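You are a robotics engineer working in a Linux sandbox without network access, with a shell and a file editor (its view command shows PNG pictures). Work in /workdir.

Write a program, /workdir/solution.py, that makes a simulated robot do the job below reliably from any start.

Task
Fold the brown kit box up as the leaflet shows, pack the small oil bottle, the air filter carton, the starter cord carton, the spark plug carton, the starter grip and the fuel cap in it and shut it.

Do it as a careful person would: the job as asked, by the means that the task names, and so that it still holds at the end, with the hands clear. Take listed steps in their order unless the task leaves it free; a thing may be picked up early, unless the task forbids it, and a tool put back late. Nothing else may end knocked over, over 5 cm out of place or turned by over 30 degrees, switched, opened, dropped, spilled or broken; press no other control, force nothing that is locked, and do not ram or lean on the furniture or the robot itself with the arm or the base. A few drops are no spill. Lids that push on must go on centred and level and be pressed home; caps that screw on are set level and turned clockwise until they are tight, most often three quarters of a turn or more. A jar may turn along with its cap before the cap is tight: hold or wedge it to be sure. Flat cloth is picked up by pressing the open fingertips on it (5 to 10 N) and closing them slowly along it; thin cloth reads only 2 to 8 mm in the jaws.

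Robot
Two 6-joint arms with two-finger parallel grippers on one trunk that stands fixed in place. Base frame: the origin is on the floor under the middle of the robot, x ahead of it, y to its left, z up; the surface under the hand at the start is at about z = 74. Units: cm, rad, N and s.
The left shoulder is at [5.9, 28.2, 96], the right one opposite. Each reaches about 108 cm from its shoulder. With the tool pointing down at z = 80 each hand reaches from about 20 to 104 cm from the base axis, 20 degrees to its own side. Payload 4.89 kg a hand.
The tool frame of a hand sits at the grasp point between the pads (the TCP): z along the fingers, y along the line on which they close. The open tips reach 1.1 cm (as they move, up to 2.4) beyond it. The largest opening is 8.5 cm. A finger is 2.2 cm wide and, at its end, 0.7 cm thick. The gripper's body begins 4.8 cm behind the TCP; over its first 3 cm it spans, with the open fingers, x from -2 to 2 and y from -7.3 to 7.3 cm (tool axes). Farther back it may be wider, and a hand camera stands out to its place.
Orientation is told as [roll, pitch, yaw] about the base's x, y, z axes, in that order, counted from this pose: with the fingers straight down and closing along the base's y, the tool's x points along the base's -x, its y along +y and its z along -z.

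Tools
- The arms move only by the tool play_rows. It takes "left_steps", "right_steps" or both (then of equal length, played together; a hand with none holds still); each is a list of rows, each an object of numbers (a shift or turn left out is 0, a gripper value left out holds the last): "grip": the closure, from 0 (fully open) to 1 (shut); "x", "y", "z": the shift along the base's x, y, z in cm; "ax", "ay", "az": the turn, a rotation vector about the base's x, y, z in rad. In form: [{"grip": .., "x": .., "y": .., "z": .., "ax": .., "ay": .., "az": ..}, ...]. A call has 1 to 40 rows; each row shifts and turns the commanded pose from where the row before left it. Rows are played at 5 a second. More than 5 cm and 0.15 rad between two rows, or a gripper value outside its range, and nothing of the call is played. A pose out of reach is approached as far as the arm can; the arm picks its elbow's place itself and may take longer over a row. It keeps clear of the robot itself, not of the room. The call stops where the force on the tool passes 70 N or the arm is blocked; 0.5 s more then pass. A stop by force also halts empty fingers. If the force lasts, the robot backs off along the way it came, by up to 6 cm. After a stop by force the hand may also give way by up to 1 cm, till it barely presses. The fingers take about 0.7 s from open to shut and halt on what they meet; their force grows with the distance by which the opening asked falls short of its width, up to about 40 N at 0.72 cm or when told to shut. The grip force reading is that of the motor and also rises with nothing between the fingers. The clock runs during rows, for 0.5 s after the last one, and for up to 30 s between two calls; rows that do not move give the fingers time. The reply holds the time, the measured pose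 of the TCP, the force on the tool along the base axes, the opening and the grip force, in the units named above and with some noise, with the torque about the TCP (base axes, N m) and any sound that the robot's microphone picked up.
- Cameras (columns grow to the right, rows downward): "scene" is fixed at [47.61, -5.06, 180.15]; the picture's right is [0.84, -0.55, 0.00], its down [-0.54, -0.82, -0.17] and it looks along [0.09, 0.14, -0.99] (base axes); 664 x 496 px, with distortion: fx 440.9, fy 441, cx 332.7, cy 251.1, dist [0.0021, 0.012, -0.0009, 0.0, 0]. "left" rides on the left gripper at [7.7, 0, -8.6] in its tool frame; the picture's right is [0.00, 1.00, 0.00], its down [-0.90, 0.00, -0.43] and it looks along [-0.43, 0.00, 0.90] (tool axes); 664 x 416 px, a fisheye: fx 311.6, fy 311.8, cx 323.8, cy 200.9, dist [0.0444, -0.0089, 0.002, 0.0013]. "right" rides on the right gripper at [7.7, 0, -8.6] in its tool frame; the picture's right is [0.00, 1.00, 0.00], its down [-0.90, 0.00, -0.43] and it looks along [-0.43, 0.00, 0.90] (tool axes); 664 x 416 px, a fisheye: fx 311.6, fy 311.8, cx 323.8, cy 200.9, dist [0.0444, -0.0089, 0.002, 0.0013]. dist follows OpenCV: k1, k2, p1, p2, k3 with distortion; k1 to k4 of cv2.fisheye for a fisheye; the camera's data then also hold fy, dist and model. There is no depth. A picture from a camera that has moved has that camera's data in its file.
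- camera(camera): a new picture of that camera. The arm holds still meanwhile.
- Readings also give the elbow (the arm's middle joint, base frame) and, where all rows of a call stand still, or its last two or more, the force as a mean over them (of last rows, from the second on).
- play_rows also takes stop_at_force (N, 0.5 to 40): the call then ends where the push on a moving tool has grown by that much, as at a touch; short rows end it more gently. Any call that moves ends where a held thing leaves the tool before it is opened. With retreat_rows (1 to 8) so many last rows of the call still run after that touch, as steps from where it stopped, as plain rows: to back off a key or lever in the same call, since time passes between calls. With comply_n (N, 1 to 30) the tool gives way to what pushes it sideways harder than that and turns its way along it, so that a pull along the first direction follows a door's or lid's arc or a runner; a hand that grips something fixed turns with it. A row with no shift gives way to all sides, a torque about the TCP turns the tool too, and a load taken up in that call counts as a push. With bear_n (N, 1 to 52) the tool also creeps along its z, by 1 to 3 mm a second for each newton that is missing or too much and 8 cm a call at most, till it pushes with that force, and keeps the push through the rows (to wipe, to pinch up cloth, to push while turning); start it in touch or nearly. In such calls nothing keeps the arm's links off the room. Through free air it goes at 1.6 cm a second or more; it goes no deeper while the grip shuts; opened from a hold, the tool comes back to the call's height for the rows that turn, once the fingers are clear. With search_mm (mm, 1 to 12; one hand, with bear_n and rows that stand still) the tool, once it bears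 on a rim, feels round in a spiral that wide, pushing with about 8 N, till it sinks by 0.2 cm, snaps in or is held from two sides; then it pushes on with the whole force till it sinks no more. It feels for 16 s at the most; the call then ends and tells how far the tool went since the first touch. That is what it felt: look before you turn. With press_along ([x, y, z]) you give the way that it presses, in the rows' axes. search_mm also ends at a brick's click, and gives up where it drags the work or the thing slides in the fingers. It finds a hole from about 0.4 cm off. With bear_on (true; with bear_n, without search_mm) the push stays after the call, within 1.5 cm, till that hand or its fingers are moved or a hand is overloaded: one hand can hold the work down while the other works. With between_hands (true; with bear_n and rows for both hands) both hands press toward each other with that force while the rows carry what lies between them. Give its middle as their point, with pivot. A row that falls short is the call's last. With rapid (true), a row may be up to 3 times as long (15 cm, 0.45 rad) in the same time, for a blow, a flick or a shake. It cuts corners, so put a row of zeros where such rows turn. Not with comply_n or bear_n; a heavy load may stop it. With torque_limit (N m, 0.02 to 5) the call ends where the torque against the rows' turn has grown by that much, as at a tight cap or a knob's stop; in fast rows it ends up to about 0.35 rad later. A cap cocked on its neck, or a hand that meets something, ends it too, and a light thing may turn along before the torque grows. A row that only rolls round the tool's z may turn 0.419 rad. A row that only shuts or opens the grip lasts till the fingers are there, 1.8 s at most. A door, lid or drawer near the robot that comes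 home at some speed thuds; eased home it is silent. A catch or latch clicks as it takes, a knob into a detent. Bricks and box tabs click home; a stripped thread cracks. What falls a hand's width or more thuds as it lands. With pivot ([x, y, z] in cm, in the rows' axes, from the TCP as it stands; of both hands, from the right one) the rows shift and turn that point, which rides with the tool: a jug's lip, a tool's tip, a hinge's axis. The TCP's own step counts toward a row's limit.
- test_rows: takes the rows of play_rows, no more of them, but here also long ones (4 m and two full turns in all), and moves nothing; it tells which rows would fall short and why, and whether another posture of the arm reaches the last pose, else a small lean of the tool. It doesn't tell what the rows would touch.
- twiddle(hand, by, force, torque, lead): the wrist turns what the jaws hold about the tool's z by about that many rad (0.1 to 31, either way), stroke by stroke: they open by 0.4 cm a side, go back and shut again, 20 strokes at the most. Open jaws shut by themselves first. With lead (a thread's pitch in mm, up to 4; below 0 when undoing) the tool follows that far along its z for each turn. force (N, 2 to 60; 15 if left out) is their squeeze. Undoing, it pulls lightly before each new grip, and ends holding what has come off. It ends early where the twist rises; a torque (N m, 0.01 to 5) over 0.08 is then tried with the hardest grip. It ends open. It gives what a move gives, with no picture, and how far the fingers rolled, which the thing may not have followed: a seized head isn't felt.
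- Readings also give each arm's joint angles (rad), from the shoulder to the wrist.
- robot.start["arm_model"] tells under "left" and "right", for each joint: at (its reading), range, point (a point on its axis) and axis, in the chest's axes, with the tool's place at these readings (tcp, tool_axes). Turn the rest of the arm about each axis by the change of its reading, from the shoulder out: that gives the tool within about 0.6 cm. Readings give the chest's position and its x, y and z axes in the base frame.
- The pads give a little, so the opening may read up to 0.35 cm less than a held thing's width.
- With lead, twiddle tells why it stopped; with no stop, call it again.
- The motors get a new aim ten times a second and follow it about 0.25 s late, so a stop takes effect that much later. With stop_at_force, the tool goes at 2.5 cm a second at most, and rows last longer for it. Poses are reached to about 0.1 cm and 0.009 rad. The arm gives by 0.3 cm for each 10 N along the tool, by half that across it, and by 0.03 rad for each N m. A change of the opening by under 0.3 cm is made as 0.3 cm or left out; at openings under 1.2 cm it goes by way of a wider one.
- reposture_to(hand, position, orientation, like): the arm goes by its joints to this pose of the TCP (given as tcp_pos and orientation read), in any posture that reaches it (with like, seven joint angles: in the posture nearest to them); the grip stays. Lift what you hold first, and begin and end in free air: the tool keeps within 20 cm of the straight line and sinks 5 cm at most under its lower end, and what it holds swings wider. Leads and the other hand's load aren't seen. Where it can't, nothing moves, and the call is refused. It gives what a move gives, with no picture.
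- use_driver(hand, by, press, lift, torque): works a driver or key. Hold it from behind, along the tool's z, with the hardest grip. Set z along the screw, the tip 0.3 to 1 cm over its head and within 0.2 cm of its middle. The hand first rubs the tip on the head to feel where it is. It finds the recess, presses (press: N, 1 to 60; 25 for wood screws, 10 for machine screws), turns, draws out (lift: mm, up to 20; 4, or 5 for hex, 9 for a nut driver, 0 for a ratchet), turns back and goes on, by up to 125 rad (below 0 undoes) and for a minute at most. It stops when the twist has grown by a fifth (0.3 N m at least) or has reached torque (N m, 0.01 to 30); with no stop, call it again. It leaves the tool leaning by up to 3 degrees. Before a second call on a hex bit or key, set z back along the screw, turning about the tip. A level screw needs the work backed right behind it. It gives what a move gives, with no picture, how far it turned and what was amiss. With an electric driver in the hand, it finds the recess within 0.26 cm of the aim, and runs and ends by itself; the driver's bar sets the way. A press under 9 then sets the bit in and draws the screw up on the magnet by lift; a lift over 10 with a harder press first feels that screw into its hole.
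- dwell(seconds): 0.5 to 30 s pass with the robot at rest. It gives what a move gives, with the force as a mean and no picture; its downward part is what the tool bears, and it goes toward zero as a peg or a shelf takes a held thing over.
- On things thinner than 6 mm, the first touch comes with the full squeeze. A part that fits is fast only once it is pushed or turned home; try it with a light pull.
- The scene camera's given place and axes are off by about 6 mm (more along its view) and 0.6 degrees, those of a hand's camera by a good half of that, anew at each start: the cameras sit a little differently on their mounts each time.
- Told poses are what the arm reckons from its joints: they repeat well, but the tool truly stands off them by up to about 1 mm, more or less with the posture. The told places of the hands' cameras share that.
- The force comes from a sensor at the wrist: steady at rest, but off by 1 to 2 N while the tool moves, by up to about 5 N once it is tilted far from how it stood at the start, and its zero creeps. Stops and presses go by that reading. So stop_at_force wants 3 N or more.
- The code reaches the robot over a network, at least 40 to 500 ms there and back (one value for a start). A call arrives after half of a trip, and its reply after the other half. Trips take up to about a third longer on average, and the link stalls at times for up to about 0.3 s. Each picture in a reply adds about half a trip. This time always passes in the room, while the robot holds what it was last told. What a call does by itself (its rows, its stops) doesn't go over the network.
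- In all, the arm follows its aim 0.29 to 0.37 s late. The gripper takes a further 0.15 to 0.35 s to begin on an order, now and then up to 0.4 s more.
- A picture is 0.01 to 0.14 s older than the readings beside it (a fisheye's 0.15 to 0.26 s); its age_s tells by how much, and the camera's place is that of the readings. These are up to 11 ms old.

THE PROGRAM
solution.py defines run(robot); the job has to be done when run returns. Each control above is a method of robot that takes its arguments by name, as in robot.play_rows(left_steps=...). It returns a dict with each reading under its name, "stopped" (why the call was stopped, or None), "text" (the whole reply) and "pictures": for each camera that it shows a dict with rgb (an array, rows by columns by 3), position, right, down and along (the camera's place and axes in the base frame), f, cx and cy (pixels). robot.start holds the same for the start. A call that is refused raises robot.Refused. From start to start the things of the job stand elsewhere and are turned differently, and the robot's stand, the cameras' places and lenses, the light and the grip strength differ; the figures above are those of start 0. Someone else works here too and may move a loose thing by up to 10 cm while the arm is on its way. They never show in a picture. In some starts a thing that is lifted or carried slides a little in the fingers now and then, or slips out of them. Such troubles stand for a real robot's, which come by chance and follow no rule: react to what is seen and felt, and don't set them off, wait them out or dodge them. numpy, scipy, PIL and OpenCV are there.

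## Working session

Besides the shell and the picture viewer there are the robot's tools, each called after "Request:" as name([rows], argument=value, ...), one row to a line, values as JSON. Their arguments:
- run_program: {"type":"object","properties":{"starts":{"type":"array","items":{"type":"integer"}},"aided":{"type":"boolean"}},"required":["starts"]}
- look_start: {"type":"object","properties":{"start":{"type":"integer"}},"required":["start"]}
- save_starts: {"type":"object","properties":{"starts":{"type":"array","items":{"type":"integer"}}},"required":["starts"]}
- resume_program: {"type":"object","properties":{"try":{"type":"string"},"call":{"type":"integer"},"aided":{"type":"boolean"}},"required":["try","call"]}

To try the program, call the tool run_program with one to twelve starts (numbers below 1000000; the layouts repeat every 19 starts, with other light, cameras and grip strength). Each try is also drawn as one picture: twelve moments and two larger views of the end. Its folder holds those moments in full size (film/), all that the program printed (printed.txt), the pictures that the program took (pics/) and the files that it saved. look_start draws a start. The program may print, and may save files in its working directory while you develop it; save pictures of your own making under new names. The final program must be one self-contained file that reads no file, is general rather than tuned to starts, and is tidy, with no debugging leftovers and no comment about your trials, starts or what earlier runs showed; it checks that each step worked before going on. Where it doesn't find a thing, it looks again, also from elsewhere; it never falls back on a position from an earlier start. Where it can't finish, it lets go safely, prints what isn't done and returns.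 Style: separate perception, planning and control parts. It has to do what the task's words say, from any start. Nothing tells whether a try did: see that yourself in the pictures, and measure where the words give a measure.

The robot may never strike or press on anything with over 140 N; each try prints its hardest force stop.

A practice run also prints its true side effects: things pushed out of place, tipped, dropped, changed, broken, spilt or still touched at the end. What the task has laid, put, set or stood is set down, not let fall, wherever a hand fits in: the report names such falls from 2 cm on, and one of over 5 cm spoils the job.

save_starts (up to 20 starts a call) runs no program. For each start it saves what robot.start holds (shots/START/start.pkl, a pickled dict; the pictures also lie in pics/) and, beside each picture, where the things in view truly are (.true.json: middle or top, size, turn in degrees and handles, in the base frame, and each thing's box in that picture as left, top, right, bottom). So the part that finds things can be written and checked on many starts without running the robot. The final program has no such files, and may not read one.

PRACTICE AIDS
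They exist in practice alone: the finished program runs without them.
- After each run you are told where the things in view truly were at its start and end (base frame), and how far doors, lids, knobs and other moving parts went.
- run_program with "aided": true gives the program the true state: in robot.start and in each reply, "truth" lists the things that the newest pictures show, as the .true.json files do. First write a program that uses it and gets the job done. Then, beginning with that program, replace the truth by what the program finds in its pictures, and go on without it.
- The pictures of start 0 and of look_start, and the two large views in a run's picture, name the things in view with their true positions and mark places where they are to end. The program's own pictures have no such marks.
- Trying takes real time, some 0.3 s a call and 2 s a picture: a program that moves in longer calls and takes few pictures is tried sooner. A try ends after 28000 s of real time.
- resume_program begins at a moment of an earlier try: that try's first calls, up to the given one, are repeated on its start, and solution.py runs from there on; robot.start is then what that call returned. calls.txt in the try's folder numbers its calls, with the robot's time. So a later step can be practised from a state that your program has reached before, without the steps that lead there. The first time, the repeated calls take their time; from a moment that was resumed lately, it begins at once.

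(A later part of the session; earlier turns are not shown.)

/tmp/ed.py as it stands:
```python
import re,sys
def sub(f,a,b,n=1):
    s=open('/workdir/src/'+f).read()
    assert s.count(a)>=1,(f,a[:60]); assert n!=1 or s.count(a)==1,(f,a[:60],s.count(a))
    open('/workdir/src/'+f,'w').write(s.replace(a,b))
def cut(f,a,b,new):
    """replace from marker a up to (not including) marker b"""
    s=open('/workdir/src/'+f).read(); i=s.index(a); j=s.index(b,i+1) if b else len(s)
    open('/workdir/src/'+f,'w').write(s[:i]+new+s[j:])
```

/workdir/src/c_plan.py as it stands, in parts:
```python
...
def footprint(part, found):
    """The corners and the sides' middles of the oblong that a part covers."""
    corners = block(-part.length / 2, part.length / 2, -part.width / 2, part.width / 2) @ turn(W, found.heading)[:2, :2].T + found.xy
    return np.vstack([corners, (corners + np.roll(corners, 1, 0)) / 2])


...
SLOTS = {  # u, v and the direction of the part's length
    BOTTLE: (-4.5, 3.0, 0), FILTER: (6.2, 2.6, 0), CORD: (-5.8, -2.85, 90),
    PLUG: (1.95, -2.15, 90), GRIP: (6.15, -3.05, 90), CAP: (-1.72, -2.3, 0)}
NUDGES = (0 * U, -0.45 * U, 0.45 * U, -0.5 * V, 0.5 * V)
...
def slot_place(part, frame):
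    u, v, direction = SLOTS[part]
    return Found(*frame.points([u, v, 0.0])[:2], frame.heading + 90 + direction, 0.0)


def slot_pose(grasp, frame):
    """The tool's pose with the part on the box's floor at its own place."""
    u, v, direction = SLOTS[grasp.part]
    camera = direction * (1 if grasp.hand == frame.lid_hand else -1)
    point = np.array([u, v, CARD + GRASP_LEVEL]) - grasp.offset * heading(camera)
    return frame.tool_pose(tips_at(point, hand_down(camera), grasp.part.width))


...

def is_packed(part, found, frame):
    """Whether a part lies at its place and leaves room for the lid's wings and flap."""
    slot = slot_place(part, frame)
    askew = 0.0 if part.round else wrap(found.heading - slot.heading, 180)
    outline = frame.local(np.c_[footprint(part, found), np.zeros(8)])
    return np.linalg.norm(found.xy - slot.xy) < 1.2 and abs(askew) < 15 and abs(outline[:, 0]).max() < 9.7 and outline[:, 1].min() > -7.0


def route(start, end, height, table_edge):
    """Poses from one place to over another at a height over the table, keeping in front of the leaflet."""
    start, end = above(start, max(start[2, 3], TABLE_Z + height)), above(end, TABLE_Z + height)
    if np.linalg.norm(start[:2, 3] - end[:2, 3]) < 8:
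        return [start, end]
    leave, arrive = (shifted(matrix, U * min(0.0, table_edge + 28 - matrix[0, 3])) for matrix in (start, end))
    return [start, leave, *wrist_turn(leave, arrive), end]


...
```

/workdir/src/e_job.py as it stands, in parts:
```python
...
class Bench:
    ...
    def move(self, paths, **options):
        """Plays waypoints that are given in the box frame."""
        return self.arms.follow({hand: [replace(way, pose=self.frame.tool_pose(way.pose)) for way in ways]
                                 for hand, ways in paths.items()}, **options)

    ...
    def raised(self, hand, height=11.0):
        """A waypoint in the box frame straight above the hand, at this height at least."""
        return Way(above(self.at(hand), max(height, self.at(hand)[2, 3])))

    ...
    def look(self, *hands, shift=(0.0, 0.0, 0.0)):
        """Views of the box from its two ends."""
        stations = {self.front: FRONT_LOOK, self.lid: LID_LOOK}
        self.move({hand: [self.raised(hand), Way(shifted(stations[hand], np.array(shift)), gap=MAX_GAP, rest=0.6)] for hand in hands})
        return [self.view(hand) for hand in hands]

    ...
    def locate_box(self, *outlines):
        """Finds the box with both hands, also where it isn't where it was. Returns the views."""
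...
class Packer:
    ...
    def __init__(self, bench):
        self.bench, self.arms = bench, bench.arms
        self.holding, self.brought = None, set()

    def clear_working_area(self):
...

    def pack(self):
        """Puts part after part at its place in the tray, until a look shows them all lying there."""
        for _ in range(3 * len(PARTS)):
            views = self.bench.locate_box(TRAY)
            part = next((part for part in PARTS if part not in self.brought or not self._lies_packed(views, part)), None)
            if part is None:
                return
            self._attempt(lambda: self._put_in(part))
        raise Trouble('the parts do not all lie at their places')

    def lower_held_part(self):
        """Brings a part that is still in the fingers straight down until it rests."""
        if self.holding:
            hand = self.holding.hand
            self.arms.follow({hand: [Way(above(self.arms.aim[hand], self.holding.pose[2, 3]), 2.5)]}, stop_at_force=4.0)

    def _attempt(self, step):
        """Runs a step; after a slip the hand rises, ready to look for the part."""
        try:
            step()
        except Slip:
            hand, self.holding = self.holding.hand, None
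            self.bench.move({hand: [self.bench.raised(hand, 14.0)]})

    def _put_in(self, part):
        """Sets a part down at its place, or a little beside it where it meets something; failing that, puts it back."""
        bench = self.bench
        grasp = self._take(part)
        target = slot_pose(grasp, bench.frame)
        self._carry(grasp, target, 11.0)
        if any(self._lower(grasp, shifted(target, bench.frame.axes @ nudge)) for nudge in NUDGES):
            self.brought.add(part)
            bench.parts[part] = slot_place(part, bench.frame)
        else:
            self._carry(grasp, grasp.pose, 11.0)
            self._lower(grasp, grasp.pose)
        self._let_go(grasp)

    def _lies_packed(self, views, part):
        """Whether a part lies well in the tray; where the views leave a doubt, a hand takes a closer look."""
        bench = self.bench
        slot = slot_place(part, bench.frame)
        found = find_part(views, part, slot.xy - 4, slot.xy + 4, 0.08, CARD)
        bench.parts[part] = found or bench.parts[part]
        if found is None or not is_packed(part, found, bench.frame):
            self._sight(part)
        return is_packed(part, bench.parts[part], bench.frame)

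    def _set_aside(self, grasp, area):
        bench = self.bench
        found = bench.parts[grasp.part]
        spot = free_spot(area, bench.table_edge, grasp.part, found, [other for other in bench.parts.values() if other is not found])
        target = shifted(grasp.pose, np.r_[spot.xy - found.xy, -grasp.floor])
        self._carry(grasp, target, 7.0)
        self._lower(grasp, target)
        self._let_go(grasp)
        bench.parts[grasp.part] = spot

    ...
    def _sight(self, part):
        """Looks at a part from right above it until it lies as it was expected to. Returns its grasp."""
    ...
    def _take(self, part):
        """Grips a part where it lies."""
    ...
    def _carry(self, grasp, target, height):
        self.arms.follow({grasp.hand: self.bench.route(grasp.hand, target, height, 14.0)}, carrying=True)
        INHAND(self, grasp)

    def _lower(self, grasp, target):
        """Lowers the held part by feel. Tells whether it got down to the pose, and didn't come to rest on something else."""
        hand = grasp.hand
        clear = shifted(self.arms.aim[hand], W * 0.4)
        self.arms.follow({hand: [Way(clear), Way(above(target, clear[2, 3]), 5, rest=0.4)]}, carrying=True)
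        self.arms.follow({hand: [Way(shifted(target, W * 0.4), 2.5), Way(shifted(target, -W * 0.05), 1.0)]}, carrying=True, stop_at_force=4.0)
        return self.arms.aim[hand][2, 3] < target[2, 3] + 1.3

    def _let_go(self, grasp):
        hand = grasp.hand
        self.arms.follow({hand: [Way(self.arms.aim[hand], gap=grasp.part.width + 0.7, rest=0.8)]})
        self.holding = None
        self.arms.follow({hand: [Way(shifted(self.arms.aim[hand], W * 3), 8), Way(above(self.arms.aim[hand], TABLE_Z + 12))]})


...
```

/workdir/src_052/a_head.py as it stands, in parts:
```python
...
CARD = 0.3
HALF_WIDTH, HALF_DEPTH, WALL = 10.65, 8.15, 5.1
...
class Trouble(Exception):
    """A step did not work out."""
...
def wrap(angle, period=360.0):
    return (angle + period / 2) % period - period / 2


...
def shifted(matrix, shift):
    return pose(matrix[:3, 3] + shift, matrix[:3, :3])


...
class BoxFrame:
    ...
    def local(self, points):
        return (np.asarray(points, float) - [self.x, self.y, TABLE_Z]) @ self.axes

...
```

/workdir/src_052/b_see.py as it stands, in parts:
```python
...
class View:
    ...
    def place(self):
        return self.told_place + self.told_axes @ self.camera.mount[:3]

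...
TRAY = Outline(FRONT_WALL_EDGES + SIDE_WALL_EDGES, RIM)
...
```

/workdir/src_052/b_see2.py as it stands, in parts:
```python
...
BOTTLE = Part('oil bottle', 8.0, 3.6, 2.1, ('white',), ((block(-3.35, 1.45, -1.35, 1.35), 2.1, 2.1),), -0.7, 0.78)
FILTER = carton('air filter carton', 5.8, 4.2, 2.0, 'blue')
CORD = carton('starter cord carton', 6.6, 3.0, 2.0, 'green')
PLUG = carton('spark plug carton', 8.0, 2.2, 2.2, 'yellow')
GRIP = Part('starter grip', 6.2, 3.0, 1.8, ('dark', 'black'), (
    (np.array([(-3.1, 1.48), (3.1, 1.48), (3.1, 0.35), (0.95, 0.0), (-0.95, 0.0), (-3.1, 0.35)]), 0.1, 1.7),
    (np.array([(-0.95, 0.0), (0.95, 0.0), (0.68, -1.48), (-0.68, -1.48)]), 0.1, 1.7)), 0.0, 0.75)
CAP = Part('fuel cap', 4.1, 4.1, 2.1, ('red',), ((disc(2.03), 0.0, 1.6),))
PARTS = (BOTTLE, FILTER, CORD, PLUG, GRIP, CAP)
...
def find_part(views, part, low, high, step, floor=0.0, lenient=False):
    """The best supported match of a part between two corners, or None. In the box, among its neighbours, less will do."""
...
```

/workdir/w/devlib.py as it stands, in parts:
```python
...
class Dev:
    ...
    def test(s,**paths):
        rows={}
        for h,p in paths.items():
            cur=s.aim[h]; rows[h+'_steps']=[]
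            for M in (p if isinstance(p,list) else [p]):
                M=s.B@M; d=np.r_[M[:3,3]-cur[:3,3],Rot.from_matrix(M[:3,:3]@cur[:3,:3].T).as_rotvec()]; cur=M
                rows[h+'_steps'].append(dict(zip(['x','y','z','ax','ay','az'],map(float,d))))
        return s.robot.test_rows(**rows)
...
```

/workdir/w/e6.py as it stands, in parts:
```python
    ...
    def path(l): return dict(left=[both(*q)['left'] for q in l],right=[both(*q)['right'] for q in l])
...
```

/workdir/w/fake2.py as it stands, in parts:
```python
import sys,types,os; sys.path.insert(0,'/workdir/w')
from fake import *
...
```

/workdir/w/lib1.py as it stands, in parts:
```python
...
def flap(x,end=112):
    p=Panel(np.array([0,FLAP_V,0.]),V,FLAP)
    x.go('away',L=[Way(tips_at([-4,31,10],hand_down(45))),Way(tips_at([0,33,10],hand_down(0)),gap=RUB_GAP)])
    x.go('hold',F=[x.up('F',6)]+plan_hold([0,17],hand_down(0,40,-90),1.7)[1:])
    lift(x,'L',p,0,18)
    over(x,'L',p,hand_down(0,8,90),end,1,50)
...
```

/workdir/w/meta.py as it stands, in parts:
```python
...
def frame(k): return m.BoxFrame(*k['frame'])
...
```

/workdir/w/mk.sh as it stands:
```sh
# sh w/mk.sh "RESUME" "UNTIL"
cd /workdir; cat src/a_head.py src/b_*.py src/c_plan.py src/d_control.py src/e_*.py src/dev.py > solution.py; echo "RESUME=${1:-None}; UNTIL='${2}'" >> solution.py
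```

```bash
cd /workdir; python - <<'E'
import sys; sys.path.insert(0,'/workdir/w')
from ed import *
cut('c_plan.py','    BOTTLE: (-4.5, 3.0, 0)','NUDGES','''    BOTTLE: (-4.6, 3.0, 0), FILTER: (6.05, 2.6, 0), CORD: (-5.95, -2.85, 90),
    PLUG: (1.65, -2.15, 90), GRIP: (6.05, -3.05, 90), CAP: (-1.95, -2.3, 0)}
''')
cut('e_job.py','    def pack(self):','    def lower_held_part',
'''    def pack(self):
        """Puts each part at its place in the tray, and checks at the end that they all still lie in it."""
        views = self.bench.locate_box(TRAY)
        for part in PARTS:
            views = self._pack(part)
        for part in PARTS:
            if not self._lies(views, part, is_inside):
                self._pack(part)

''')
cut('e_job.py','    def _attempt(self, step):','    def _set_aside',
'''    def _attempt(self, step):
        """Runs a step; after a slip the hand rises, ready to look for the part."""
        try:
            return step()
        except Slip:
            hand, self.holding = self.holding.hand, None
            self.bench.move({hand: [self.bench.raised(hand, 14.0)]})
            return False

    def _pack(self, part):
        """Returns the views that were taken once the part lay at its place."""
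        for _ in range(self.TRIES):
            placed = self._attempt(lambda: self._put_in(part))
            views = self.bench.locate_box(TRAY)
            if placed and self._lies(views, part, is_at_slot):
                return views
        raise Trouble(f'the {part.name} is not packed')

    def _put_in(self, part):
        """Sets a part down at its place, or a little beside it where it meets something; failing that, puts it back."""
        bench = self.bench
        grasp = self._take(part)
        target = slot_pose(grasp, bench.frame)
        self._carry(grasp, target, 11.0)
        placed = any(self._lower(grasp, shifted(target, bench.frame.axes @ nudge)) for nudge in NUDGES)
        if placed:
            bench.parts[part] = slot_place(part, bench.frame)
        else:
            self._carry(grasp, grasp.pose, 11.0)
            self._lower(grasp, grasp.pose)
        self._let_go(grasp)
        return placed

    def _lies(self, views, part, test):
        """Whether a part in the tray passes a test of its place; where the views leave a doubt, a hand takes a closer look."""
        bench = self.bench
        slot = slot_place(part, bench.frame)
        found = find_part(views, part, slot.xy - 4, slot.xy + 4, 0.08, CARD)
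        bench.parts[part] = found or slot
        if found is None or not test(part, found, bench.frame):
            self._sight(part)
        return test(part, bench.parts[part], bench.frame)

''')
sub('e_job.py','''        self.holding, self.brought = None, set()
''','''        self.holding = None
''')
cut('c_plan.py','def is_packed','def route(','''def is_inside(part, found, frame):
    """Whether a part lies in the tray and leaves room for the lid's wings and flap."""
    u, v, _ = frame.local(np.c_[footprint(part, found), np.zeros(8)]).T
    return abs(u).max() < 9.7 and v.min() > -7.0 and v.max() < HALF_DEPTH


def is_at_slot(part, found, frame):
    """Whether a part in the tray also leaves the other parts their places."""
    slot = slot_place(part, frame)
    askew = 0.0 if part.round else wrap(found.heading - slot.heading, 180)
    return is_inside(part, found, frame) and np.linalg.norm(found.xy - slot.xy) < 1.2 and abs(askew) < 15


''')
E
sh w/mk.sh; python w/fake2.py 0 9 3 | tail -20
```

```text
0 calls 236 t 591 ['old_front1581/oll_front1603/_play1123:c3.4', 'old_front1581/oll_front1609/_play1123:c4.4', 'The box is folded, packed and shut.']
9 calls 234 t 589 ['old_front1581/oll_front1603/_play1123:c3.4', 'old_front1581/oll_front1609/_play1123:c4.4', 'The box is folded, packed and shut.']
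3 calls 214 t 540 ['old_front1581/oll_front1603/_play1123:c3.4', 'old_front1581/oll_front1609/_play1123:c4.4', 'The box is folded, packed and shut.']
```

Request:
run_program(starts=[54,56,60,61,62,63,65,66,67,68,69,70], aided=true)

```text
start 54: the program ran to its end; ended at 746 s after 313 calls; force stops 0; side effects: none; picture: runs/053_start54/film.png
truly, at the start (base frame, cm): brown kit box middle [74.1, -6.5, 74.1], turned 22.0 degrees; small oil bottle middle [67.9, -31.9, 75.0], turned -151.0 degrees; brown kit box inside top [74.0, -6.3, 74.3], turned 22.0 degrees; air filter carton middle [72.5, 53.1, 75.0], turned 77.0 degrees; starter cord carton middle [80.3, 41.0, 75.0], turned 154.0 degrees; spark plug carton middle [60.0, 43.5, 75.1], turned -44.0 degrees; starter grip middle [57.3, -27.4, 74.9], turned -34.0 degrees; fuel cap middle [93.4, -27.9, 75.0], turned 100.0 degrees; brown kit box left front ear middle [65.9, -21.4, 74.1], turned to -0.0 degrees (shut 90.0, open 0.0); brown kit box left side middle [61.8, -11.5, 74.1], turned to 0.0 degrees (shut 90.0, open 0.0); brown kit box wall top middle [79.2, -19.1, 74.1], turned to -0.0 degrees (shut 90.0, open 0.0); brown kit box inner wall middle [80.3, -21.7, 74.1], turned to -0.0 degrees (shut 90.0, open 0.0); brown kit box front wall middle [78.1, -16.4, 74.1], turned to -0.0 degrees (shut 90.0, open 0.0); brown kit box lid flap middle [62.4, 21.9, 74.1], turned to 0.0 degrees (shut 90.0, open 0.0); brown kit box right lid wing middle [77.2, 17.8, 74.1], turned to 0.0 degrees (shut 90.0, open 0.0); brown kit box lid middle [66.1, 12.9, 74.1], turned to 0.0 degrees (shut 90.0, open 0.0)
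truly, at the end (base frame, cm): brown kit box wall top middle [64.0, -15.2, 79.2], turned to 91.5 degrees (shut 90.0, open 0.0); brown kit box lid middle [63.9, -6.8, 79.1], turned to 91.7 degrees (shut 90.0, open 0.0); brown kit box front wall middle [64.0, -15.5, 76.7], turned to 89.4 degrees (shut 90.0, open 0.0); brown kit box inner wall middle [64.0, -14.8, 76.7], turned to 87.7 degrees (shut 90.0, open 0.0); brown kit box lid flap middle [64.0, -14.5, 76.7], turned to 88.5 degrees (shut 90.0, open 0.0); brown kit box back wall middle [63.8, 0.8, 76.7], turned to 89.8 degrees (shut 90.0, open 0.0); brown kit box left lid wing middle [54.0, -7.2, 77.1], turned to 97.8 degrees (shut 90.0, open 0.0); brown kit box right side middle [74.6, -7.2, 76.7], turned to 89.6 degrees (shut 90.0, open 0.0); brown kit box left side middle [53.2, -7.5, 76.7], turned to 89.4 degrees (shut 90.0, open 0.0); box leaflet middle [104.9, 13.1, 87.3], turned -84.0 degrees
truly, parts that move: brown kit box left front ear turns from 90 (shut) to 0 (open) degrees: -0 at the start, -27.9 to 159.6 on the way, 89.6 at the end; brown kit box left side turns from 90 (shut) to 0 (open) degrees: 0 at the start, 0 to 146.8 on the way, 89.4 at the end; brown kit box wall top turns from 90 (shut) to 0 (open) degrees: -0 at the start, -0 to 97.4 on the way, 91.5 at the end; brown kit box inner wall turns from 90 (shut) to 0 (open) degrees: -0 at the start, -0 to 109.4 on the way, 87.7 at the end; brown kit box front wall turns from 90 (shut) to 0 (open) degrees: -0 at the start, -0.1 to 90.3 on the way, 89.4 at the end; brown kit box lid flap turns from 90 (shut) to 0 (open) degrees: 0 at the start, 0 to 119.5 on the way, 88.5 at the end; brown kit box right lid wing turns from 90 (shut) to 0 (open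) degrees: 0 at the start, 0 to 167.5 on the way, 96.8 at the end; brown kit box lid turns from 90 (shut) to 0 (open) degrees: 0 at the start, -0.4 to 91.7 on the way, 91.7 at the end
The box is folded, packed and shut.

start 56: the program ran to its end; ended at 584 s after 232 calls; force stops 0; side effects: none; picture: runs/053_start56/film.png
truly, at the start (base frame, cm): brown kit box middle [69.0, 6.2, 74.1], turned 175.0 degrees; small oil bottle middle [70.5, -35.7, 75.0], turned 114.0 degrees; brown kit box inside top [69.0, 6.0, 74.3], turned 175.0 degrees; air filter carton middle [70.9, 35.7, 75.0], turned 154.0 degrees; starter cord carton middle [59.3, 51.8, 75.0], turned -42.0 degrees; spark plug carton middle [89.4, 43.6, 75.1], turned 46.0 degrees; starter grip middle [87.1, -21.6, 74.9], turned -12.0 degrees; fuel cap middle [87.7, -34.8, 75.0], turned -120.0 degrees; brown kit box inner wall middle [70.3, 22.6, 74.1], turned to -0.0 degrees (shut 90.0, open 0.0); brown kit box wall top middle [70.1, 19.7, 74.1], turned to -0.0 degrees (shut 90.0, open 0.0); brown kit box front wall middle [69.8, 16.9, 74.1], turned to -0.0 degrees (shut 90.0, open 0.0); brown kit box lid flap middle [66.5, -24.4, 74.1], turned to 0.0 degrees (shut 90.0, open 0.0); brown kit box lid middle [67.3, -14.7, 74.1], turned to 0.0 degrees (shut 90.0, open 0.0); brown kit box right lid wing middle [55.1, -14.0, 74.1], turned to 0.0 degrees (shut 90.0, open 0.0); brown kit box right front ear middle [56.7, 18.0, 74.1], turned to -0.0 degrees (shut 90.0, open 0.0); brown kit box left front ear middle [83.0, 15.8, 74.1], turned to -0.0 degrees (shut 90.0, open 0.0)
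truly, at the end (base frame, cm): brown kit box middle [63.7, 6.4, 74.1], turned 179.0 degrees; brown kit box wall top middle [63.9, 14.3, 79.3], turned to 90.4 degrees (shut 90.0, open 0.0); brown kit box lid middle [63.7, 5.9, 79.1], turned to 91.0 degrees (shut 90.0, open 0.0); brown kit box lid flap middle [63.9, 13.5, 76.9], turned to 89.2 degrees (shut 90.0, open 0.0); brown kit box front wall middle [63.9, 14.6, 76.7], turned to 89.4 degrees (shut 90.0, open 0.0); brown kit box inner wall middle [63.9, 13.9, 76.7], turned to 88.8 degrees (shut 90.0, open 0.0); brown kit box back wall middle [63.5, -1.8, 76.7], turned to 89.8 degrees (shut 90.0, open 0.0); brown kit box right lid wing middle [53.8, 6.4, 77.2], turned to 98.4 degrees (shut 90.0, open 0.0); brown kit box left side middle [74.4, 6.2, 76.7], turned to 89.6 degrees (shut 90.0, open 0.0); brown kit box right side middle [53.1, 6.7, 76.7], turned to 89.3 degrees (shut 90.0, open 0.0); box leaflet middle [98.7, 16.7, 87.3], turned -90.0 degrees
truly, parts that move: brown kit box inner wall turns from 90 (shut) to 0 (open) degrees: -0 at the start, -1.1 to 108.9 on the way, 88.8 at the end; brown kit box wall top turns from 90 (shut) to 0 (open) degrees: -0 at the start, -0 to 97.8 on the way, 90.4 at the end; brown kit box front wall turns from 90 (shut) to 0 (open) degrees: -0 at the start, -0 to 90.5 on the way, 89.4 at the end; brown kit box lid flap turns from 90 (shut) to 0 (open) degrees: 0 at the start, 0 to 119.3 on the way, 89.2 at the end; brown kit box lid turns from 90 (shut) to 0 (open) degrees: 0 at the start, -0.3 to 91 on the way, 91 at the end; brown kit box right lid wing turns from 90 (shut) to 0 (open) degrees: 0 at the start, 0 to 171.4 on the way, 98.4 at the end; brown kit box right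 front ear turns from 90 (shut) to 0 (open) degrees: -0 at the start, -46.8 to 157.3 on the way, 89.6 at the end; brown kit box left front ear turns from 90 (shut) to 0 (open) degrees: -0 at the start, -55.9 to 158.3 on the way, 89.6 at the end
The box is folded, packed and shut.

start 60: the program ran to its end; ended at 628 s after 232 calls; force stops 0; side effects: none; picture: runs/053_start60/film.png
truly, at the start (base frame, cm): brown kit box middle [63.8, 0.4, 74.1], turned 175.0 degrees; small oil bottle middle [67.3, -43.8, 75.0], turned -121.0 degrees; brown kit box inside top [63.8, 0.2, 74.3], turned 175.0 degrees; air filter carton middle [61.5, 29.9, 75.0], turned -140.0 degrees; starter cord carton middle [76.8, 22.8, 75.0], turned 122.0 degrees; spark plug carton middle [50.1, 30.6, 75.1], turned 68.0 degrees; starter grip middle [83.0, -34.8, 74.9], turned 67.0 degrees; fuel cap middle [51.3, -42.6, 75.0], turned -44.0 degrees; brown kit box lid flap middle [61.1, -30.2, 74.1], turned to 0.0 degrees (shut 90.0, open 0.0); brown kit box lid middle [61.9, -20.4, 74.1], turned to 0.0 degrees (shut 90.0, open 0.0); brown kit box left lid wing middle [74.0, -21.8, 74.1], turned to 0.0 degrees (shut 90.0, open 0.0); brown kit box right lid wing middle [49.8, -19.7, 74.1], turned to 0.0 degrees (shut 90.0, open 0.0); brown kit box right front ear middle [51.6, 12.3, 74.1], turned to -0.0 degrees (shut 90.0, open 0.0); brown kit box back wall middle [62.8, -10.3, 74.1], turned to -0.0 degrees (shut 90.0, open 0.0); brown kit box inner wall middle [65.2, 16.8, 74.1], turned to -0.0 degrees (shut 90.0, open 0.0); brown kit box wall top middle [65.0, 14.0, 74.1], turned to -0.0 degrees (shut 90.0, open 0.0)
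truly, at the end (base frame, cm): brown kit box middle [58.5, 0.5, 74.1], turned 179.0 degrees; brown kit box wall top middle [58.6, 8.3, 79.2], turned to 90.8 degrees (shut 90.0, open 0.0); brown kit box lid middle [58.5, 0.0, 79.1], turned to 91.3 degrees (shut 90.0, open 0.0); brown kit box lid flap middle [58.6, 7.6, 76.8], turned to 88.8 degrees (shut 90.0, open 0.0); brown kit box front wall middle [58.7, 8.6, 76.7], turned to 89.4 degrees (shut 90.0, open 0.0); brown kit box inner wall middle [58.6, 7.9, 76.7], turned to 88.5 degrees (shut 90.0, open 0.0); brown kit box back wall middle [58.3, -7.7, 76.7], turned to 89.9 degrees (shut 90.0, open 0.0); brown kit box right lid wing middle [48.6, 0.5, 77.1], turned to 99.2 degrees (shut 90.0, open 0.0); brown kit box left side middle [69.1, 0.2, 76.7], turned to 89.3 degrees (shut 90.0, open 0.0); brown kit box right side middle [47.8, 0.7, 76.7], turned to 89.6 degrees (shut 90.0, open 0.0); brown kit box right back ear middle [50.5, -7.2, 76.7], turned to 89.6 degrees (shut 90.0, open 0.0); box leaflet middle [96.6, 6.5, 87.3], turned -106.0 degrees
truly, parts that move: brown kit box lid flap turns from 90 (shut) to 0 (open) degrees: 0 at the start, 0 to 121.1 on the way, 88.8 at the end; brown kit box lid turns from 90 (shut) to 0 (open) degrees: 0 at the start, -0.3 to 91.3 on the way, 91.3 at the end; brown kit box left lid wing turns from 90 (shut) to 0 (open) degrees: 0 at the start, 0 to 165.7 on the way, 95.4 at the end; brown kit box right lid wing turns from 90 (shut) to 0 (open) degrees: 0 at the start, 0 to 172 on the way, 99.2 at the end; brown kit box right front ear turns from 90 (shut) to 0 (open) degrees: -0 at the start, -60.1 to 158.1 on the way, 89.6 at the end; brown kit box back wall turns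 from 90 (shut) to 0 (open) degrees: -0 at the start, -0.1 to 90.5 on the way, 89.9 at the end; brown kit box inner wall turns from 90 (shut) to 0 (open) degrees: -0 at the start, -0 to 109.5 on the way, 88.5 at the end; brown kit box wall top turns from 90 (shut) to 0 (open) degrees: -0 at the start, -0 to 97.6 on the way, 90.8 at the end
The box is folded, packed and shut.

start 61: the program ran to its end; ended at 669 s after 268 calls; force stops 0; side effects: none; picture: runs/053_start61/film.png
truly, at the start (base frame, cm): brown kit box middle [64.4, 8.4, 74.1], turned -179.0 degrees; small oil bottle middle [76.1, -42.4, 75.0], turned 160.0 degrees; brown kit box inside top [64.4, 8.2, 74.3], turned -179.0 degrees; air filter carton middle [81.6, 31.7, 75.0], turned 82.0 degrees; starter cord carton middle [56.7, 35.0, 75.0], turned 38.0 degrees; spark plug carton middle [48.7, 31.8, 75.1], turned 99.0 degrees; starter grip middle [81.1, -28.2, 74.9], turned -42.0 degrees; fuel cap middle [56.1, -30.8, 75.0], turned -113.0 degrees; brown kit box inner wall middle [64.2, 24.9, 74.1], turned to -0.0 degrees (shut 90.0, open 0.0); brown kit box wall top middle [64.2, 22.0, 74.1], turned to -0.0 degrees (shut 90.0, open 0.0); brown kit box left front ear middle [77.5, 19.3, 74.1], turned to -0.0 degrees (shut 90.0, open 0.0); brown kit box front wall middle [64.3, 19.1, 74.1], turned to -0.0 degrees (shut 90.0, open 0.0); brown kit box lid flap middle [64.7, -22.3, 74.1], turned to 0.0 degrees (shut 90.0, open 0.0); brown kit box lid middle [64.6, -12.5, 74.1], turned to 0.0 degrees (shut 90.0, open 0.0); brown kit box right lid wing middle [52.4, -13.0, 74.1], turned to 0.0 degrees (shut 90.0, open 0.0); brown kit box left side middle [77.6, 8.5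, 74.1], turned to 0.0 degrees (shut 90.0, open 0.0)
truly, at the end (base frame, cm): brown kit box wall top middle [52.9, 15.8, 79.3], turned to 90.5 degrees (shut 90.0, open 0.0); brown kit box lid middle [53.1, 7.4, 79.1], turned to 91.6 degrees (shut 90.0, open 0.0); brown kit box lid flap middle [53.0, 15.1, 76.8], turned to 88.1 degrees (shut 90.0, open 0.0); brown kit box front wall middle [52.9, 16.1, 76.7], turned to 89.5 degrees (shut 90.0, open 0.0); brown kit box inner wall middle [52.9, 15.4, 76.7], turned to 89.1 degrees (shut 90.0, open 0.0); brown kit box back wall middle [53.3, -0.2, 76.7], turned to 89.5 degrees (shut 90.0, open 0.0); brown kit box right lid wing middle [43.2, 7.5, 77.1], turned to 98.8 degrees (shut 90.0, open 0.0); brown kit box left side middle [63.8, 8.2, 76.7], turned to 89.8 degrees (shut 90.0, open 0.0); brown kit box right side middle [42.5, 7.7, 76.7], turned to 89.3 degrees (shut 90.0, open 0.0)
truly, parts that move: brown kit box inner wall turns from 90 (shut) to 0 (open) degrees: -0 at the start, -0 to 109 on the way, 89.1 at the end; brown kit box wall top turns from 90 (shut) to 0 (open) degrees: -0 at the start, -0 to 97.4 on the way, 90.5 at the end; brown kit box left front ear turns from 90 (shut) to 0 (open) degrees: -0 at the start, -59.3 to 157.9 on the way, 89.6 at the end; brown kit box front wall turns from 90 (shut) to 0 (open) degrees: -0 at the start, -0.1 to 90.3 on the way, 89.5 at the end; brown kit box lid flap turns from 90 (shut) to 0 (open) degrees: 0 at the start, 0 to 121.2 on the way, 88.1 at the end; brown kit box lid turns from 90 (shut) to 0 (open) degrees: 0 at the start, -0.3 to 91.6 on the way, 91.6 at the end; brown kit box right lid wing turns from 90 (shut) to 0 (open) degrees: 0 at the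 start, 0 to 171.8 on the way, 98.8 at the end; brown kit box left side turns from 90 (shut) to 0 (open) degrees: 0 at the start, 0 to 155.2 on the way, 89.8 at the end
The box is folded, packed and shut.

start 62: the program ran to its end; ended at 637 s after 228 calls; force stops 0; side effects: none; picture: runs/053_start62/film.png
truly, at the start (base frame, cm): brown kit box middle [54.6, 2.2, 74.1], turned 167.0 degrees; small oil bottle middle [42.4, -40.8, 75.0], turned -146.0 degrees; brown kit box inside top [54.6, 2.0, 74.3], turned 167.0 degrees; air filter carton middle [58.6, 30.6, 75.0], turned -59.0 degrees; starter cord carton middle [73.0, 26.2, 75.0], turned 52.0 degrees; spark plug carton middle [39.4, 35.7, 75.1], turned 80.0 degrees; starter grip middle [62.6, -35.5, 74.9], turned 147.0 degrees; fuel cap middle [71.4, -33.5, 75.0], turned 179.0 degrees; brown kit box inner wall middle [58.4, 18.2, 74.1], turned to -0.0 degrees (shut 90.0, open 0.0); brown kit box left front ear middle [70.0, 9.6, 74.1], turned to -0.0 degrees (shut 90.0, open 0.0); brown kit box wall top middle [57.8, 15.4, 74.1], turned to -0.0 degrees (shut 90.0, open 0.0); brown kit box front wall middle [57.1, 12.6, 74.1], turned to -0.0 degrees (shut 90.0, open 0.0); brown kit box left side middle [67.5, -0.8, 74.1], turned to 0.0 degrees (shut 90.0, open 0.0); brown kit box left lid wing middle [61.6, -21.3, 74.1], turned to 0.0 degrees (shut 90.0, open 0.0); box leaflet middle [85.3, -2.9, 87.3], turned -90.0 degrees; brown kit box right front ear middle [44.3, 15.7, 74.1], turned to -0.0 degrees (shut 90.0, open 0.0)
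truly, at the end (base frame, cm): brown kit box wall top middle [49.0, 10.4, 79.2], turned to 90.9 degrees (shut 90.0, open 0.0); brown kit box lid middle [48.9, 1.9, 79.3], turned to 92.1 degrees (shut 90.0, open 0.0); brown kit box lid flap middle [49.0, 9.6, 77.2], turned to 87.5 degrees (shut 90.0, open 0.0); brown kit box front wall middle [49.0, 10.8, 76.7], turned to 89.4 degrees (shut 90.0, open 0.0); brown kit box inner wall middle [49.0, 10.0, 76.7], turned to 88.3 degrees (shut 90.0, open 0.0); brown kit box back wall middle [48.8, -5.7, 76.7], turned to 87.5 degrees (shut 90.0, open 0.0); brown kit box right lid wing middle [39.0, 2.3, 77.4], turned to 99.4 degrees (shut 90.0, open 0.0); brown kit box left side middle [59.6, 2.4, 76.7], turned to 89.4 degrees (shut 90.0, open 0.0); brown kit box right side middle [38.3, 2.7, 76.7], turned to 89.8 degrees (shut 90.0, open 0.0); box leaflet middle [85.3, -2.9, 87.3], turned -90.0 degrees
truly, parts that move: brown kit box inner wall turns from 90 (shut) to 0 (open) degrees: -0 at the start, -1 to 109.2 on the way, 88.3 at the end; brown kit box left front ear turns from 90 (shut) to 0 (open) degrees: -0 at the start, -54.2 to 157.6 on the way, 89.6 at the end; brown kit box wall top turns from 90 (shut) to 0 (open) degrees: -0 at the start, -0 to 97.6 on the way, 90.9 at the end; brown kit box front wall turns from 90 (shut) to 0 (open) degrees: -0 at the start, -0.1 to 90.5 on the way, 89.4 at the end; brown kit box left side turns from 90 (shut) to 0 (open) degrees: 0 at the start, 0 to 153.7 on the way, 89.4 at the end; brown kit box left lid wing turns from 90 (shut) to 0 (open) degrees: 0 at the start, 0 to 166.5 on the way, 96.4 at the end; brown kit box right front ear turns from 90 (shut) to 0 (open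) degrees: -0 at the start, -60.7 to 157.6 on the way, 89.6 at the end; brown kit box left back ear turns from 90 (shut) to 0 (open) degrees: 0 at the start, -54.1 to 158.9 on the way, 89.4 at the end
The box is folded, packed and shut.

start 63: the program ran to its end; ended at 591 s after 235 calls; force stops 0; side effects: none; picture: runs/053_start63/film.png
truly, at the start (base frame, cm): brown kit box middle [59.8, -9.1, 74.1], turned -8.0 degrees; small oil bottle middle [52.9, -35.0, 75.0], turned -68.0 degrees; brown kit box inside top [59.9, -9.0, 74.3], turned -8.0 degrees; air filter carton middle [45.6, 30.6, 75.0], turned -67.0 degrees; starter cord carton middle [54.8, 41.4, 75.0], turned -17.0 degrees; spark plug carton middle [62.0, 31.6, 75.1], turned 65.0 degrees; starter grip middle [62.6, -43.1, 74.9], turned 172.0 degrees; fuel cap middle [77.9, -29.3, 75.0], turned -168.0 degrees; brown kit box front wall middle [58.4, -19.8, 74.1], turned to -0.0 degrees (shut 90.0, open 0.0); brown kit box wall top middle [58.0, -22.6, 74.1], turned to -0.0 degrees (shut 90.0, open 0.0); brown kit box left front ear middle [45.3, -18.0, 74.1], turned to -0.0 degrees (shut 90.0, open 0.0); brown kit box inner wall middle [57.6, -25.4, 74.1], turned to -0.0 degrees (shut 90.0, open 0.0); brown kit box left side middle [46.7, -7.4, 74.1], turned to 0.0 degrees (shut 90.0, open 0.0); brown kit box right front ear middle [71.5, -21.6, 74.1], turned to -0.0 degrees (shut 90.0, open 0.0); brown kit box lid flap middle [64.0, 21.3, 74.1], turned to 0.0 degrees (shut 90.0, open 0.0); brown kit box right side middle [72.9, -10.9, 74.1], turned to 0.0 degrees (shut 90.0, open 0.0)
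truly, at the end (base frame, cm): brown kit box middle [53.4, -7.8, 74.1], turned -2.0 degrees; brown kit box wall top middle [53.0, -15.6, 79.2], turned to 91.6 degrees (shut 90.0, open 0.0); brown kit box lid middle [53.4, -7.1, 79.1], turned to 93.2 degrees (shut 90.0, open 0.0); brown kit box lid flap middle [53.1, -14.8, 76.9], turned to 86.5 degrees (shut 90.0, open 0.0); brown kit box front wall middle [53.0, -16.0, 76.7], turned to 89.4 degrees (shut 90.0, open 0.0); brown kit box inner wall middle [53.1, -15.3, 76.7], turned to 87.6 degrees (shut 90.0, open 0.0); brown kit box back wall middle [53.7, 0.5, 76.7], turned to 87.6 degrees (shut 90.0, open 0.0); brown kit box left lid wing middle [43.5, -7.0, 77.2], turned to 99.1 degrees (shut 90.0, open 0.0); brown kit box right side middle [64.0, -8.2, 76.7], turned to 89.5 degrees (shut 90.0, open 0.0); brown kit box left side middle [42.7, -7.4, 76.7], turned to 89.5 degrees (shut 90.0, open 0.0); brown kit box left back ear middle [45.8, 0.4, 76.7], turned to 89.4 degrees (shut 90.0, open 0.0)
truly, parts that move: brown kit box front wall turns from 90 (shut) to 0 (open) degrees: -0 at the start, -0.1 to 90.5 on the way, 89.4 at the end; brown kit box wall top turns from 90 (shut) to 0 (open) degrees: -0 at the start, -0 to 97.7 on the way, 91.6 at the end; brown kit box left front ear turns from 90 (shut) to 0 (open) degrees: -0 at the start, -61.2 to 157.6 on the way, 89.6 at the end; brown kit box inner wall turns from 90 (shut) to 0 (open) degrees: -0 at the start, -0 to 109.3 on the way, 87.6 at the end; brown kit box left side turns from 90 (shut) to 0 (open) degrees: 0 at the start, 0 to 155.7 on the way, 89.5 at the end; brown kit box right front ear turns from 90 (shut) to 0 (open) degrees: -0 at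 the start, -57.9 to 158.3 on the way, 89.6 at the end; brown kit box lid flap turns from 90 (shut) to 0 (open) degrees: 0 at the start, 0 to 122.9 on the way, 86.5 at the end; brown kit box right side turns from 90 (shut) to 0 (open) degrees: 0 at the start, 0 to 154.8 on the way, 89.5 at the end
The box is folded, packed and shut.

start 65: the program ran to its end; ended at 654 s after 256 calls; force stops 0; side effects: none; picture: runs/053_start65/film.png
truly, at the start (base frame, cm): brown kit box middle [69.1, 8.6, 74.1], turned 175.0 degrees; small oil bottle middle [78.0, -36.3, 75.0], turned -96.0 degrees; brown kit box inside top [69.1, 8.4, 74.3], turned 175.0 degrees; air filter carton middle [82.7, 39.7, 75.0], turned 70.0 degrees; starter cord carton middle [55.5, 41.2, 75.0], turned 100.0 degrees; spark plug carton middle [59.0, 33.1, 75.1], turned -10.0 degrees; starter grip middle [84.4, -32.3, 74.9], turned -78.0 degrees; fuel cap middle [57.5, -28.2, 75.0], turned 150.0 degrees; brown kit box inner wall middle [70.4, 25.0, 74.1], turned to -0.0 degrees (shut 90.0, open 0.0); brown kit box wall top middle [70.2, 22.1, 74.1], turned to -0.0 degrees (shut 90.0, open 0.0); brown kit box right front ear middle [56.8, 20.4, 74.1], turned to -0.0 degrees (shut 90.0, open 0.0); brown kit box front wall middle [70.0, 19.2, 74.1], turned to -0.0 degrees (shut 90.0, open 0.0); brown kit box lid flap middle [66.5, -22.0, 74.1], turned to 0.0 degrees (shut 90.0, open 0.0); brown kit box lid middle [67.3, -12.3, 74.1], turned to 0.0 degrees (shut 90.0, open 0.0); brown kit box left lid wing middle [79.4, -13.6, 74.1], turned to 0.0 degrees (shut 90.0, open 0.0); brown kit box right side middle [55.9, 9.6, 74.1], turned to 0.0 degrees (shut 90.0,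 open 0.0)
truly, at the end (base frame, cm): brown kit box wall top middle [57.9, 15.9, 79.2], turned to 90.6 degrees (shut 90.0, open 0.0); brown kit box lid middle [57.9, 7.5, 79.2], turned to 91.2 degrees (shut 90.0, open 0.0); brown kit box lid flap middle [57.9, 15.2, 76.9], turned to 88.9 degrees (shut 90.0, open 0.0); brown kit box front wall middle [57.9, 16.2, 76.7], turned to 89.4 degrees (shut 90.0, open 0.0); brown kit box inner wall middle [57.9, 15.5, 76.7], turned to 88.6 degrees (shut 90.0, open 0.0); brown kit box back wall middle [57.9, -0.1, 76.7], turned to 89.5 degrees (shut 90.0, open 0.0); brown kit box right lid wing middle [47.9, 7.8, 77.2], turned to 97.6 degrees (shut 90.0, open 0.0); brown kit box right side middle [47.2, 8.0, 76.7], turned to 89.3 degrees (shut 90.0, open 0.0); brown kit box left side middle [68.6, 8.1, 76.7], turned to 89.5 degrees (shut 90.0, open 0.0)
truly, parts that move: brown kit box inner wall turns from 90 (shut) to 0 (open) degrees: -0 at the start, -0 to 109.5 on the way, 88.6 at the end; brown kit box wall top turns from 90 (shut) to 0 (open) degrees: -0 at the start, -0 to 97.4 on the way, 90.6 at the end; brown kit box right front ear turns from 90 (shut) to 0 (open) degrees: -0 at the start, -40.3 to 158.6 on the way, 89.6 at the end; brown kit box front wall turns from 90 (shut) to 0 (open) degrees: -0 at the start, -0 to 90.5 on the way, 89.4 at the end; brown kit box lid flap turns from 90 (shut) to 0 (open) degrees: 0 at the start, 0 to 122 on the way, 88.9 at the end; brown kit box lid turns from 90 (shut) to 0 (open) degrees: 0 at the start, -0.3 to 91.2 on the way, 91.2 at the end; brown kit box left lid wing turns from 90 (shut) to 0 (open) degrees: 0 at the start, 0 to 164.1 on the way, 94.8 at the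 end; brown kit box right side turns from 90 (shut) to 0 (open) degrees: 0 at the start, 0 to 149.9 on the way, 89.3 at the end
The box is folded, packed and shut.

start 66: the program ran to its end; ended at 608 s after 248 calls; force stops 0; side effects: none; picture: runs/053_start66/film.png
truly, at the start (base frame, cm): brown kit box middle [75.9, 3.4, 74.1], turned -169.0 degrees; small oil bottle middle [102.8, -32.1, 75.0], turned -74.0 degrees; brown kit box inside top [75.9, 3.2, 74.3], turned -169.0 degrees; air filter carton middle [67.9, 34.6, 75.0], turned -171.0 degrees; starter cord carton middle [94.5, 47.8, 75.0], turned 85.0 degrees; spark plug carton middle [79.7, 36.7, 75.1], turned 48.0 degrees; starter grip middle [63.6, -37.9, 74.9], turned 40.0 degrees; fuel cap middle [60.2, -19.4, 75.0], turned 80.0 degrees; brown kit box right lid wing middle [67.8, -19.7, 74.1], turned to 0.0 degrees (shut 90.0, open 0.0); brown kit box right back ear middle [64.9, -9.5, 74.1], turned to 0.0 degrees (shut 90.0, open 0.0); brown kit box lid middle [79.7, -17.2, 74.1], turned to 0.0 degrees (shut 90.0, open 0.0); brown kit box lid flap middle [81.5, -26.8, 74.1], turned to 0.0 degrees (shut 90.0, open 0.0); brown kit box back wall middle [77.9, -7.2, 74.1], turned to -0.0 degrees (shut 90.0, open 0.0); brown kit box inner wall middle [72.9, 19.5, 74.1], turned to -0.0 degrees (shut 90.0, open 0.0); brown kit box right side middle [62.9, 1.0, 74.1], turned to 0.0 degrees (shut 90.0, open 0.0); brown kit box wall top middle [73.4, 16.8, 74.1], turned to -0.0 degrees (shut 90.0, open 0.0)
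truly, at the end (base frame, cm): brown kit box wall top middle [68.1, 11.5, 79.3], turned to 89.3 degrees (shut 90.0, open 0.0); brown kit box lid middle [68.0, 2.9, 79.4], turned to 91.3 degrees (shut 90.0, open 0.0); brown kit box lid flap middle [68.1, 10.6, 77.5], turned to 88.2 degrees (shut 90.0, open 0.0); brown kit box front wall middle [68.1, 11.8, 76.7], turned to 89.4 degrees (shut 90.0, open 0.0); brown kit box back wall middle [68.0, -4.7, 76.7], turned to 87.4 degrees (shut 90.0, open 0.0); brown kit box right side middle [57.3, 3.6, 76.7], turned to 89.2 degrees (shut 90.0, open 0.0); brown kit box left side middle [78.7, 3.6, 76.7], turned to 89.7 degrees (shut 90.0, open 0.0); box leaflet middle [106.2, 19.4, 87.3], turned -70.0 degrees
truly, parts that move: brown kit box right lid wing turns from 90 (shut) to 0 (open) degrees: 0 at the start, 0 to 169.4 on the way, 97.3 at the end; brown kit box right back ear turns from 90 (shut) to 0 (open) degrees: 0 at the start, -33.3 to 158.9 on the way, 89.4 at the end; brown kit box lid turns from 90 (shut) to 0 (open) degrees: 0 at the start, -0.3 to 91.3 on the way, 91.3 at the end; brown kit box lid flap turns from 90 (shut) to 0 (open) degrees: 0 at the start, 0 to 121.6 on the way, 88.2 at the end; brown kit box back wall turns from 90 (shut) to 0 (open) degrees: -0 at the start, -0.1 to 90.5 on the way, 87.4 at the end; brown kit box inner wall turns from 90 (shut) to 0 (open) degrees: -0 at the start, -0 to 109.2 on the way, 89.9 at the end; brown kit box right side turns from 90 (shut) to 0 (open) degrees: 0 at the start, 0 to 148.2 on the way, 89.2 at the end; brown kit box wall top turns from 90 (shut) to 0 (open) degrees: -0 at the start, -0.2 to 97.6 on the way, 89.3 at the end
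The box is folded, packed and shut.

start 67: the program ran to its end; ended at 701 s after 284 calls; force stops 0; side effects: none; picture: runs/053_start67/film.png
truly, at the start (base frame, cm): brown kit box middle [62.2, 14.7, 74.1], turned 153.0 degrees; small oil bottle middle [58.9, -26.6, 75.0], turned -137.0 degrees; brown kit box inside top [62.2, 14.6, 74.3], turned 153.0 degrees; air filter carton middle [57.0, 41.1, 75.0], turned -179.0 degrees; starter cord carton middle [60.6, 48.9, 75.0], turned 172.0 degrees; spark plug carton middle [78.2, 40.0, 75.1], turned 133.0 degrees; starter grip middle [74.5, -9.3, 74.9], turned 175.0 degrees; fuel cap middle [70.9, -41.7, 75.0], turned -156.0 degrees; brown kit box lid middle [52.9, -4.0, 74.1], turned to -0.0 degrees (shut 90.0, open 0.0); brown kit box left lid wing middle [63.6, -9.7, 74.1], turned to 0.0 degrees (shut 90.0, open 0.0); brown kit box lid flap middle [48.5, -12.7, 74.1], turned to 0.0 degrees (shut 90.0, open 0.0); brown kit box back wall middle [57.4, 5.2, 74.1], turned to -0.0 degrees (shut 90.0, open 0.0); brown kit box right front ear middle [55.3, 30.3, 74.1], turned to -0.0 degrees (shut 90.0, open 0.0); brown kit box left back ear middle [69.3, -0.7, 74.1], turned to 0.0 degrees (shut 90.0, open 0.0); brown kit box right lid wing middle [41.8, 1.2, 74.1], turned to 0.0 degrees (shut 90.0, open 0.0); brown kit box right side middle [50.4, 20.7, 74.1], turned to 0.0 degrees (shut 90.0, open 0.0)
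truly, at the end (base frame, cm): brown kit box wall top middle [57.7, 15.4, 79.2], turned to 91.1 degrees (shut 90.0, open 0.0); brown kit box lid middle [57.7, 6.8, 79.3], turned to 92.0 degrees (shut 90.0, open 0.0); brown kit box lid flap middle [57.7, 14.5, 77.3], turned to 87.6 degrees (shut 90.0, open 0.0); brown kit box front wall middle [57.7, 15.7, 76.7], turned to 89.4 degrees (shut 90.0, open 0.0); brown kit box inner wall middle [57.7, 15.0, 76.7], turned to 88.1 degrees (shut 90.0, open 0.0); brown kit box back wall middle [57.8, -0.8, 76.7], turned to 87.5 degrees (shut 90.0, open 0.0); brown kit box right lid wing middle [47.8, 7.1, 77.4], turned to 99.0 degrees (shut 90.0, open 0.0); brown kit box right side middle [47.1, 7.4, 76.7], turned to 89.5 degrees (shut 90.0, open 0.0); brown kit box left side middle [68.4, 7.6, 76.7], turned to 89.4 degrees (shut 90.0, open 0.0); box leaflet middle [95.4, -2.3, 87.3], turned -97.0 degrees
truly, parts that move: brown kit box lid turns from 90 (shut) to 0 (open) degrees: -0 at the start, -0.3 to 92 on the way, 92 at the end; brown kit box left lid wing turns from 90 (shut) to 0 (open) degrees: 0 at the start, 0 to 167 on the way, 96.5 at the end; brown kit box lid flap turns from 90 (shut) to 0 (open) degrees: 0 at the start, 0 to 121.3 on the way, 87.6 at the end; brown kit box back wall turns from 90 (shut) to 0 (open) degrees: -0 at the start, -0.1 to 90.5 on the way, 87.5 at the end; brown kit box right front ear turns from 90 (shut) to 0 (open) degrees: -0 at the start, -57.4 to 157.9 on the way, 89.6 at the end; brown kit box left back ear turns from 90 (shut) to 0 (open) degrees: 0 at the start, -54.8 to 158.2 on the way, 89.4 at the end; brown kit box right lid wing turns from 90 (shut) to 0 (open) degrees: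 0 at the start, 0 to 172 on the way, 99 at the end; brown kit box right side turns from 90 (shut) to 0 (open) degrees: 0 at the start, 0 to 154.6 on the way, 89.5 at the end
The box is folded, packed and shut.

start 68: the program ran to its end; ended at 719 s after 264 calls; force stops 0; side effects: none; picture: runs/053_start68/film.png
truly, at the start (base frame, cm): brown kit box middle [62.7, -1.5, 74.1], turned -162.0 degrees; small oil bottle middle [45.6, -18.7, 75.0], turned 130.0 degrees; brown kit box inside top [62.7, -1.6, 74.3], turned -162.0 degrees; air filter carton middle [59.0, 36.5, 75.0], turned 88.0 degrees; starter cord carton middle [75.5, 36.8, 75.0], turned -27.0 degrees; spark plug carton middle [55.1, 26.1, 75.1], turned -26.0 degrees; starter grip middle [46.4, -29.5, 74.9], turned 95.0 degrees; fuel cap middle [57.2, -43.9, 75.0], turned -56.0 degrees; brown kit box right back ear middle [53.5, -15.7, 74.1], turned to 0.0 degrees (shut 90.0, open 0.0); brown kit box inner wall middle [57.5, 14.2, 74.1], turned to -0.0 degrees (shut 90.0, open 0.0); brown kit box right lid wing middle [57.8, -25.5, 74.1], turned to 0.0 degrees (shut 90.0, open 0.0); brown kit box wall top middle [58.4, 11.5, 74.1], turned to -0.0 degrees (shut 90.0, open 0.0); brown kit box front wall middle [59.3, 8.7, 74.1], turned to -0.0 degrees (shut 90.0, open 0.0); brown kit box right side middle [50.1, -5.6, 74.1], turned to 0.0 degrees (shut 90.0, open 0.0); brown kit box right front ear middle [46.8, 4.6, 74.1], turned to -0.0 degrees (shut 90.0, open 0.0); brown kit box lid middle [69.2, -21.3, 74.1], turned to 0.0 degrees (shut 90.0, open 0.0)
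truly, at the end (base frame, cm): brown kit box middle [53.1, -0.1, 74.1], turned -179.0 degrees; brown kit box wall top middle [53.0, 7.7, 79.3], turned to 90.4 degrees (shut 90.0, open 0.0); brown kit box lid middle [53.1, -0.6, 79.1], turned to 91.1 degrees (shut 90.0, open 0.0); brown kit box lid flap middle [53.0, 7.0, 76.8], turned to 88.7 degrees (shut 90.0, open 0.0); brown kit box front wall middle [53.0, 8.0, 76.7], turned to 89.5 degrees (shut 90.0, open 0.0); brown kit box inner wall middle [53.0, 7.3, 76.7], turned to 89.1 degrees (shut 90.0, open 0.0); brown kit box right front ear middle [45.2, 7.6, 76.7], turned to 89.6 degrees (shut 90.0, open 0.0); brown kit box back wall middle [53.1, -8.3, 76.7], turned to 90.0 degrees (shut 90.0, open 0.0); brown kit box left side middle [63.7, 0.0, 76.7], turned to 89.3 degrees (shut 90.0, open 0.0); brown kit box right side middle [42.4, -0.2, 76.7], turned to 89.3 degrees (shut 90.0, open 0.0)
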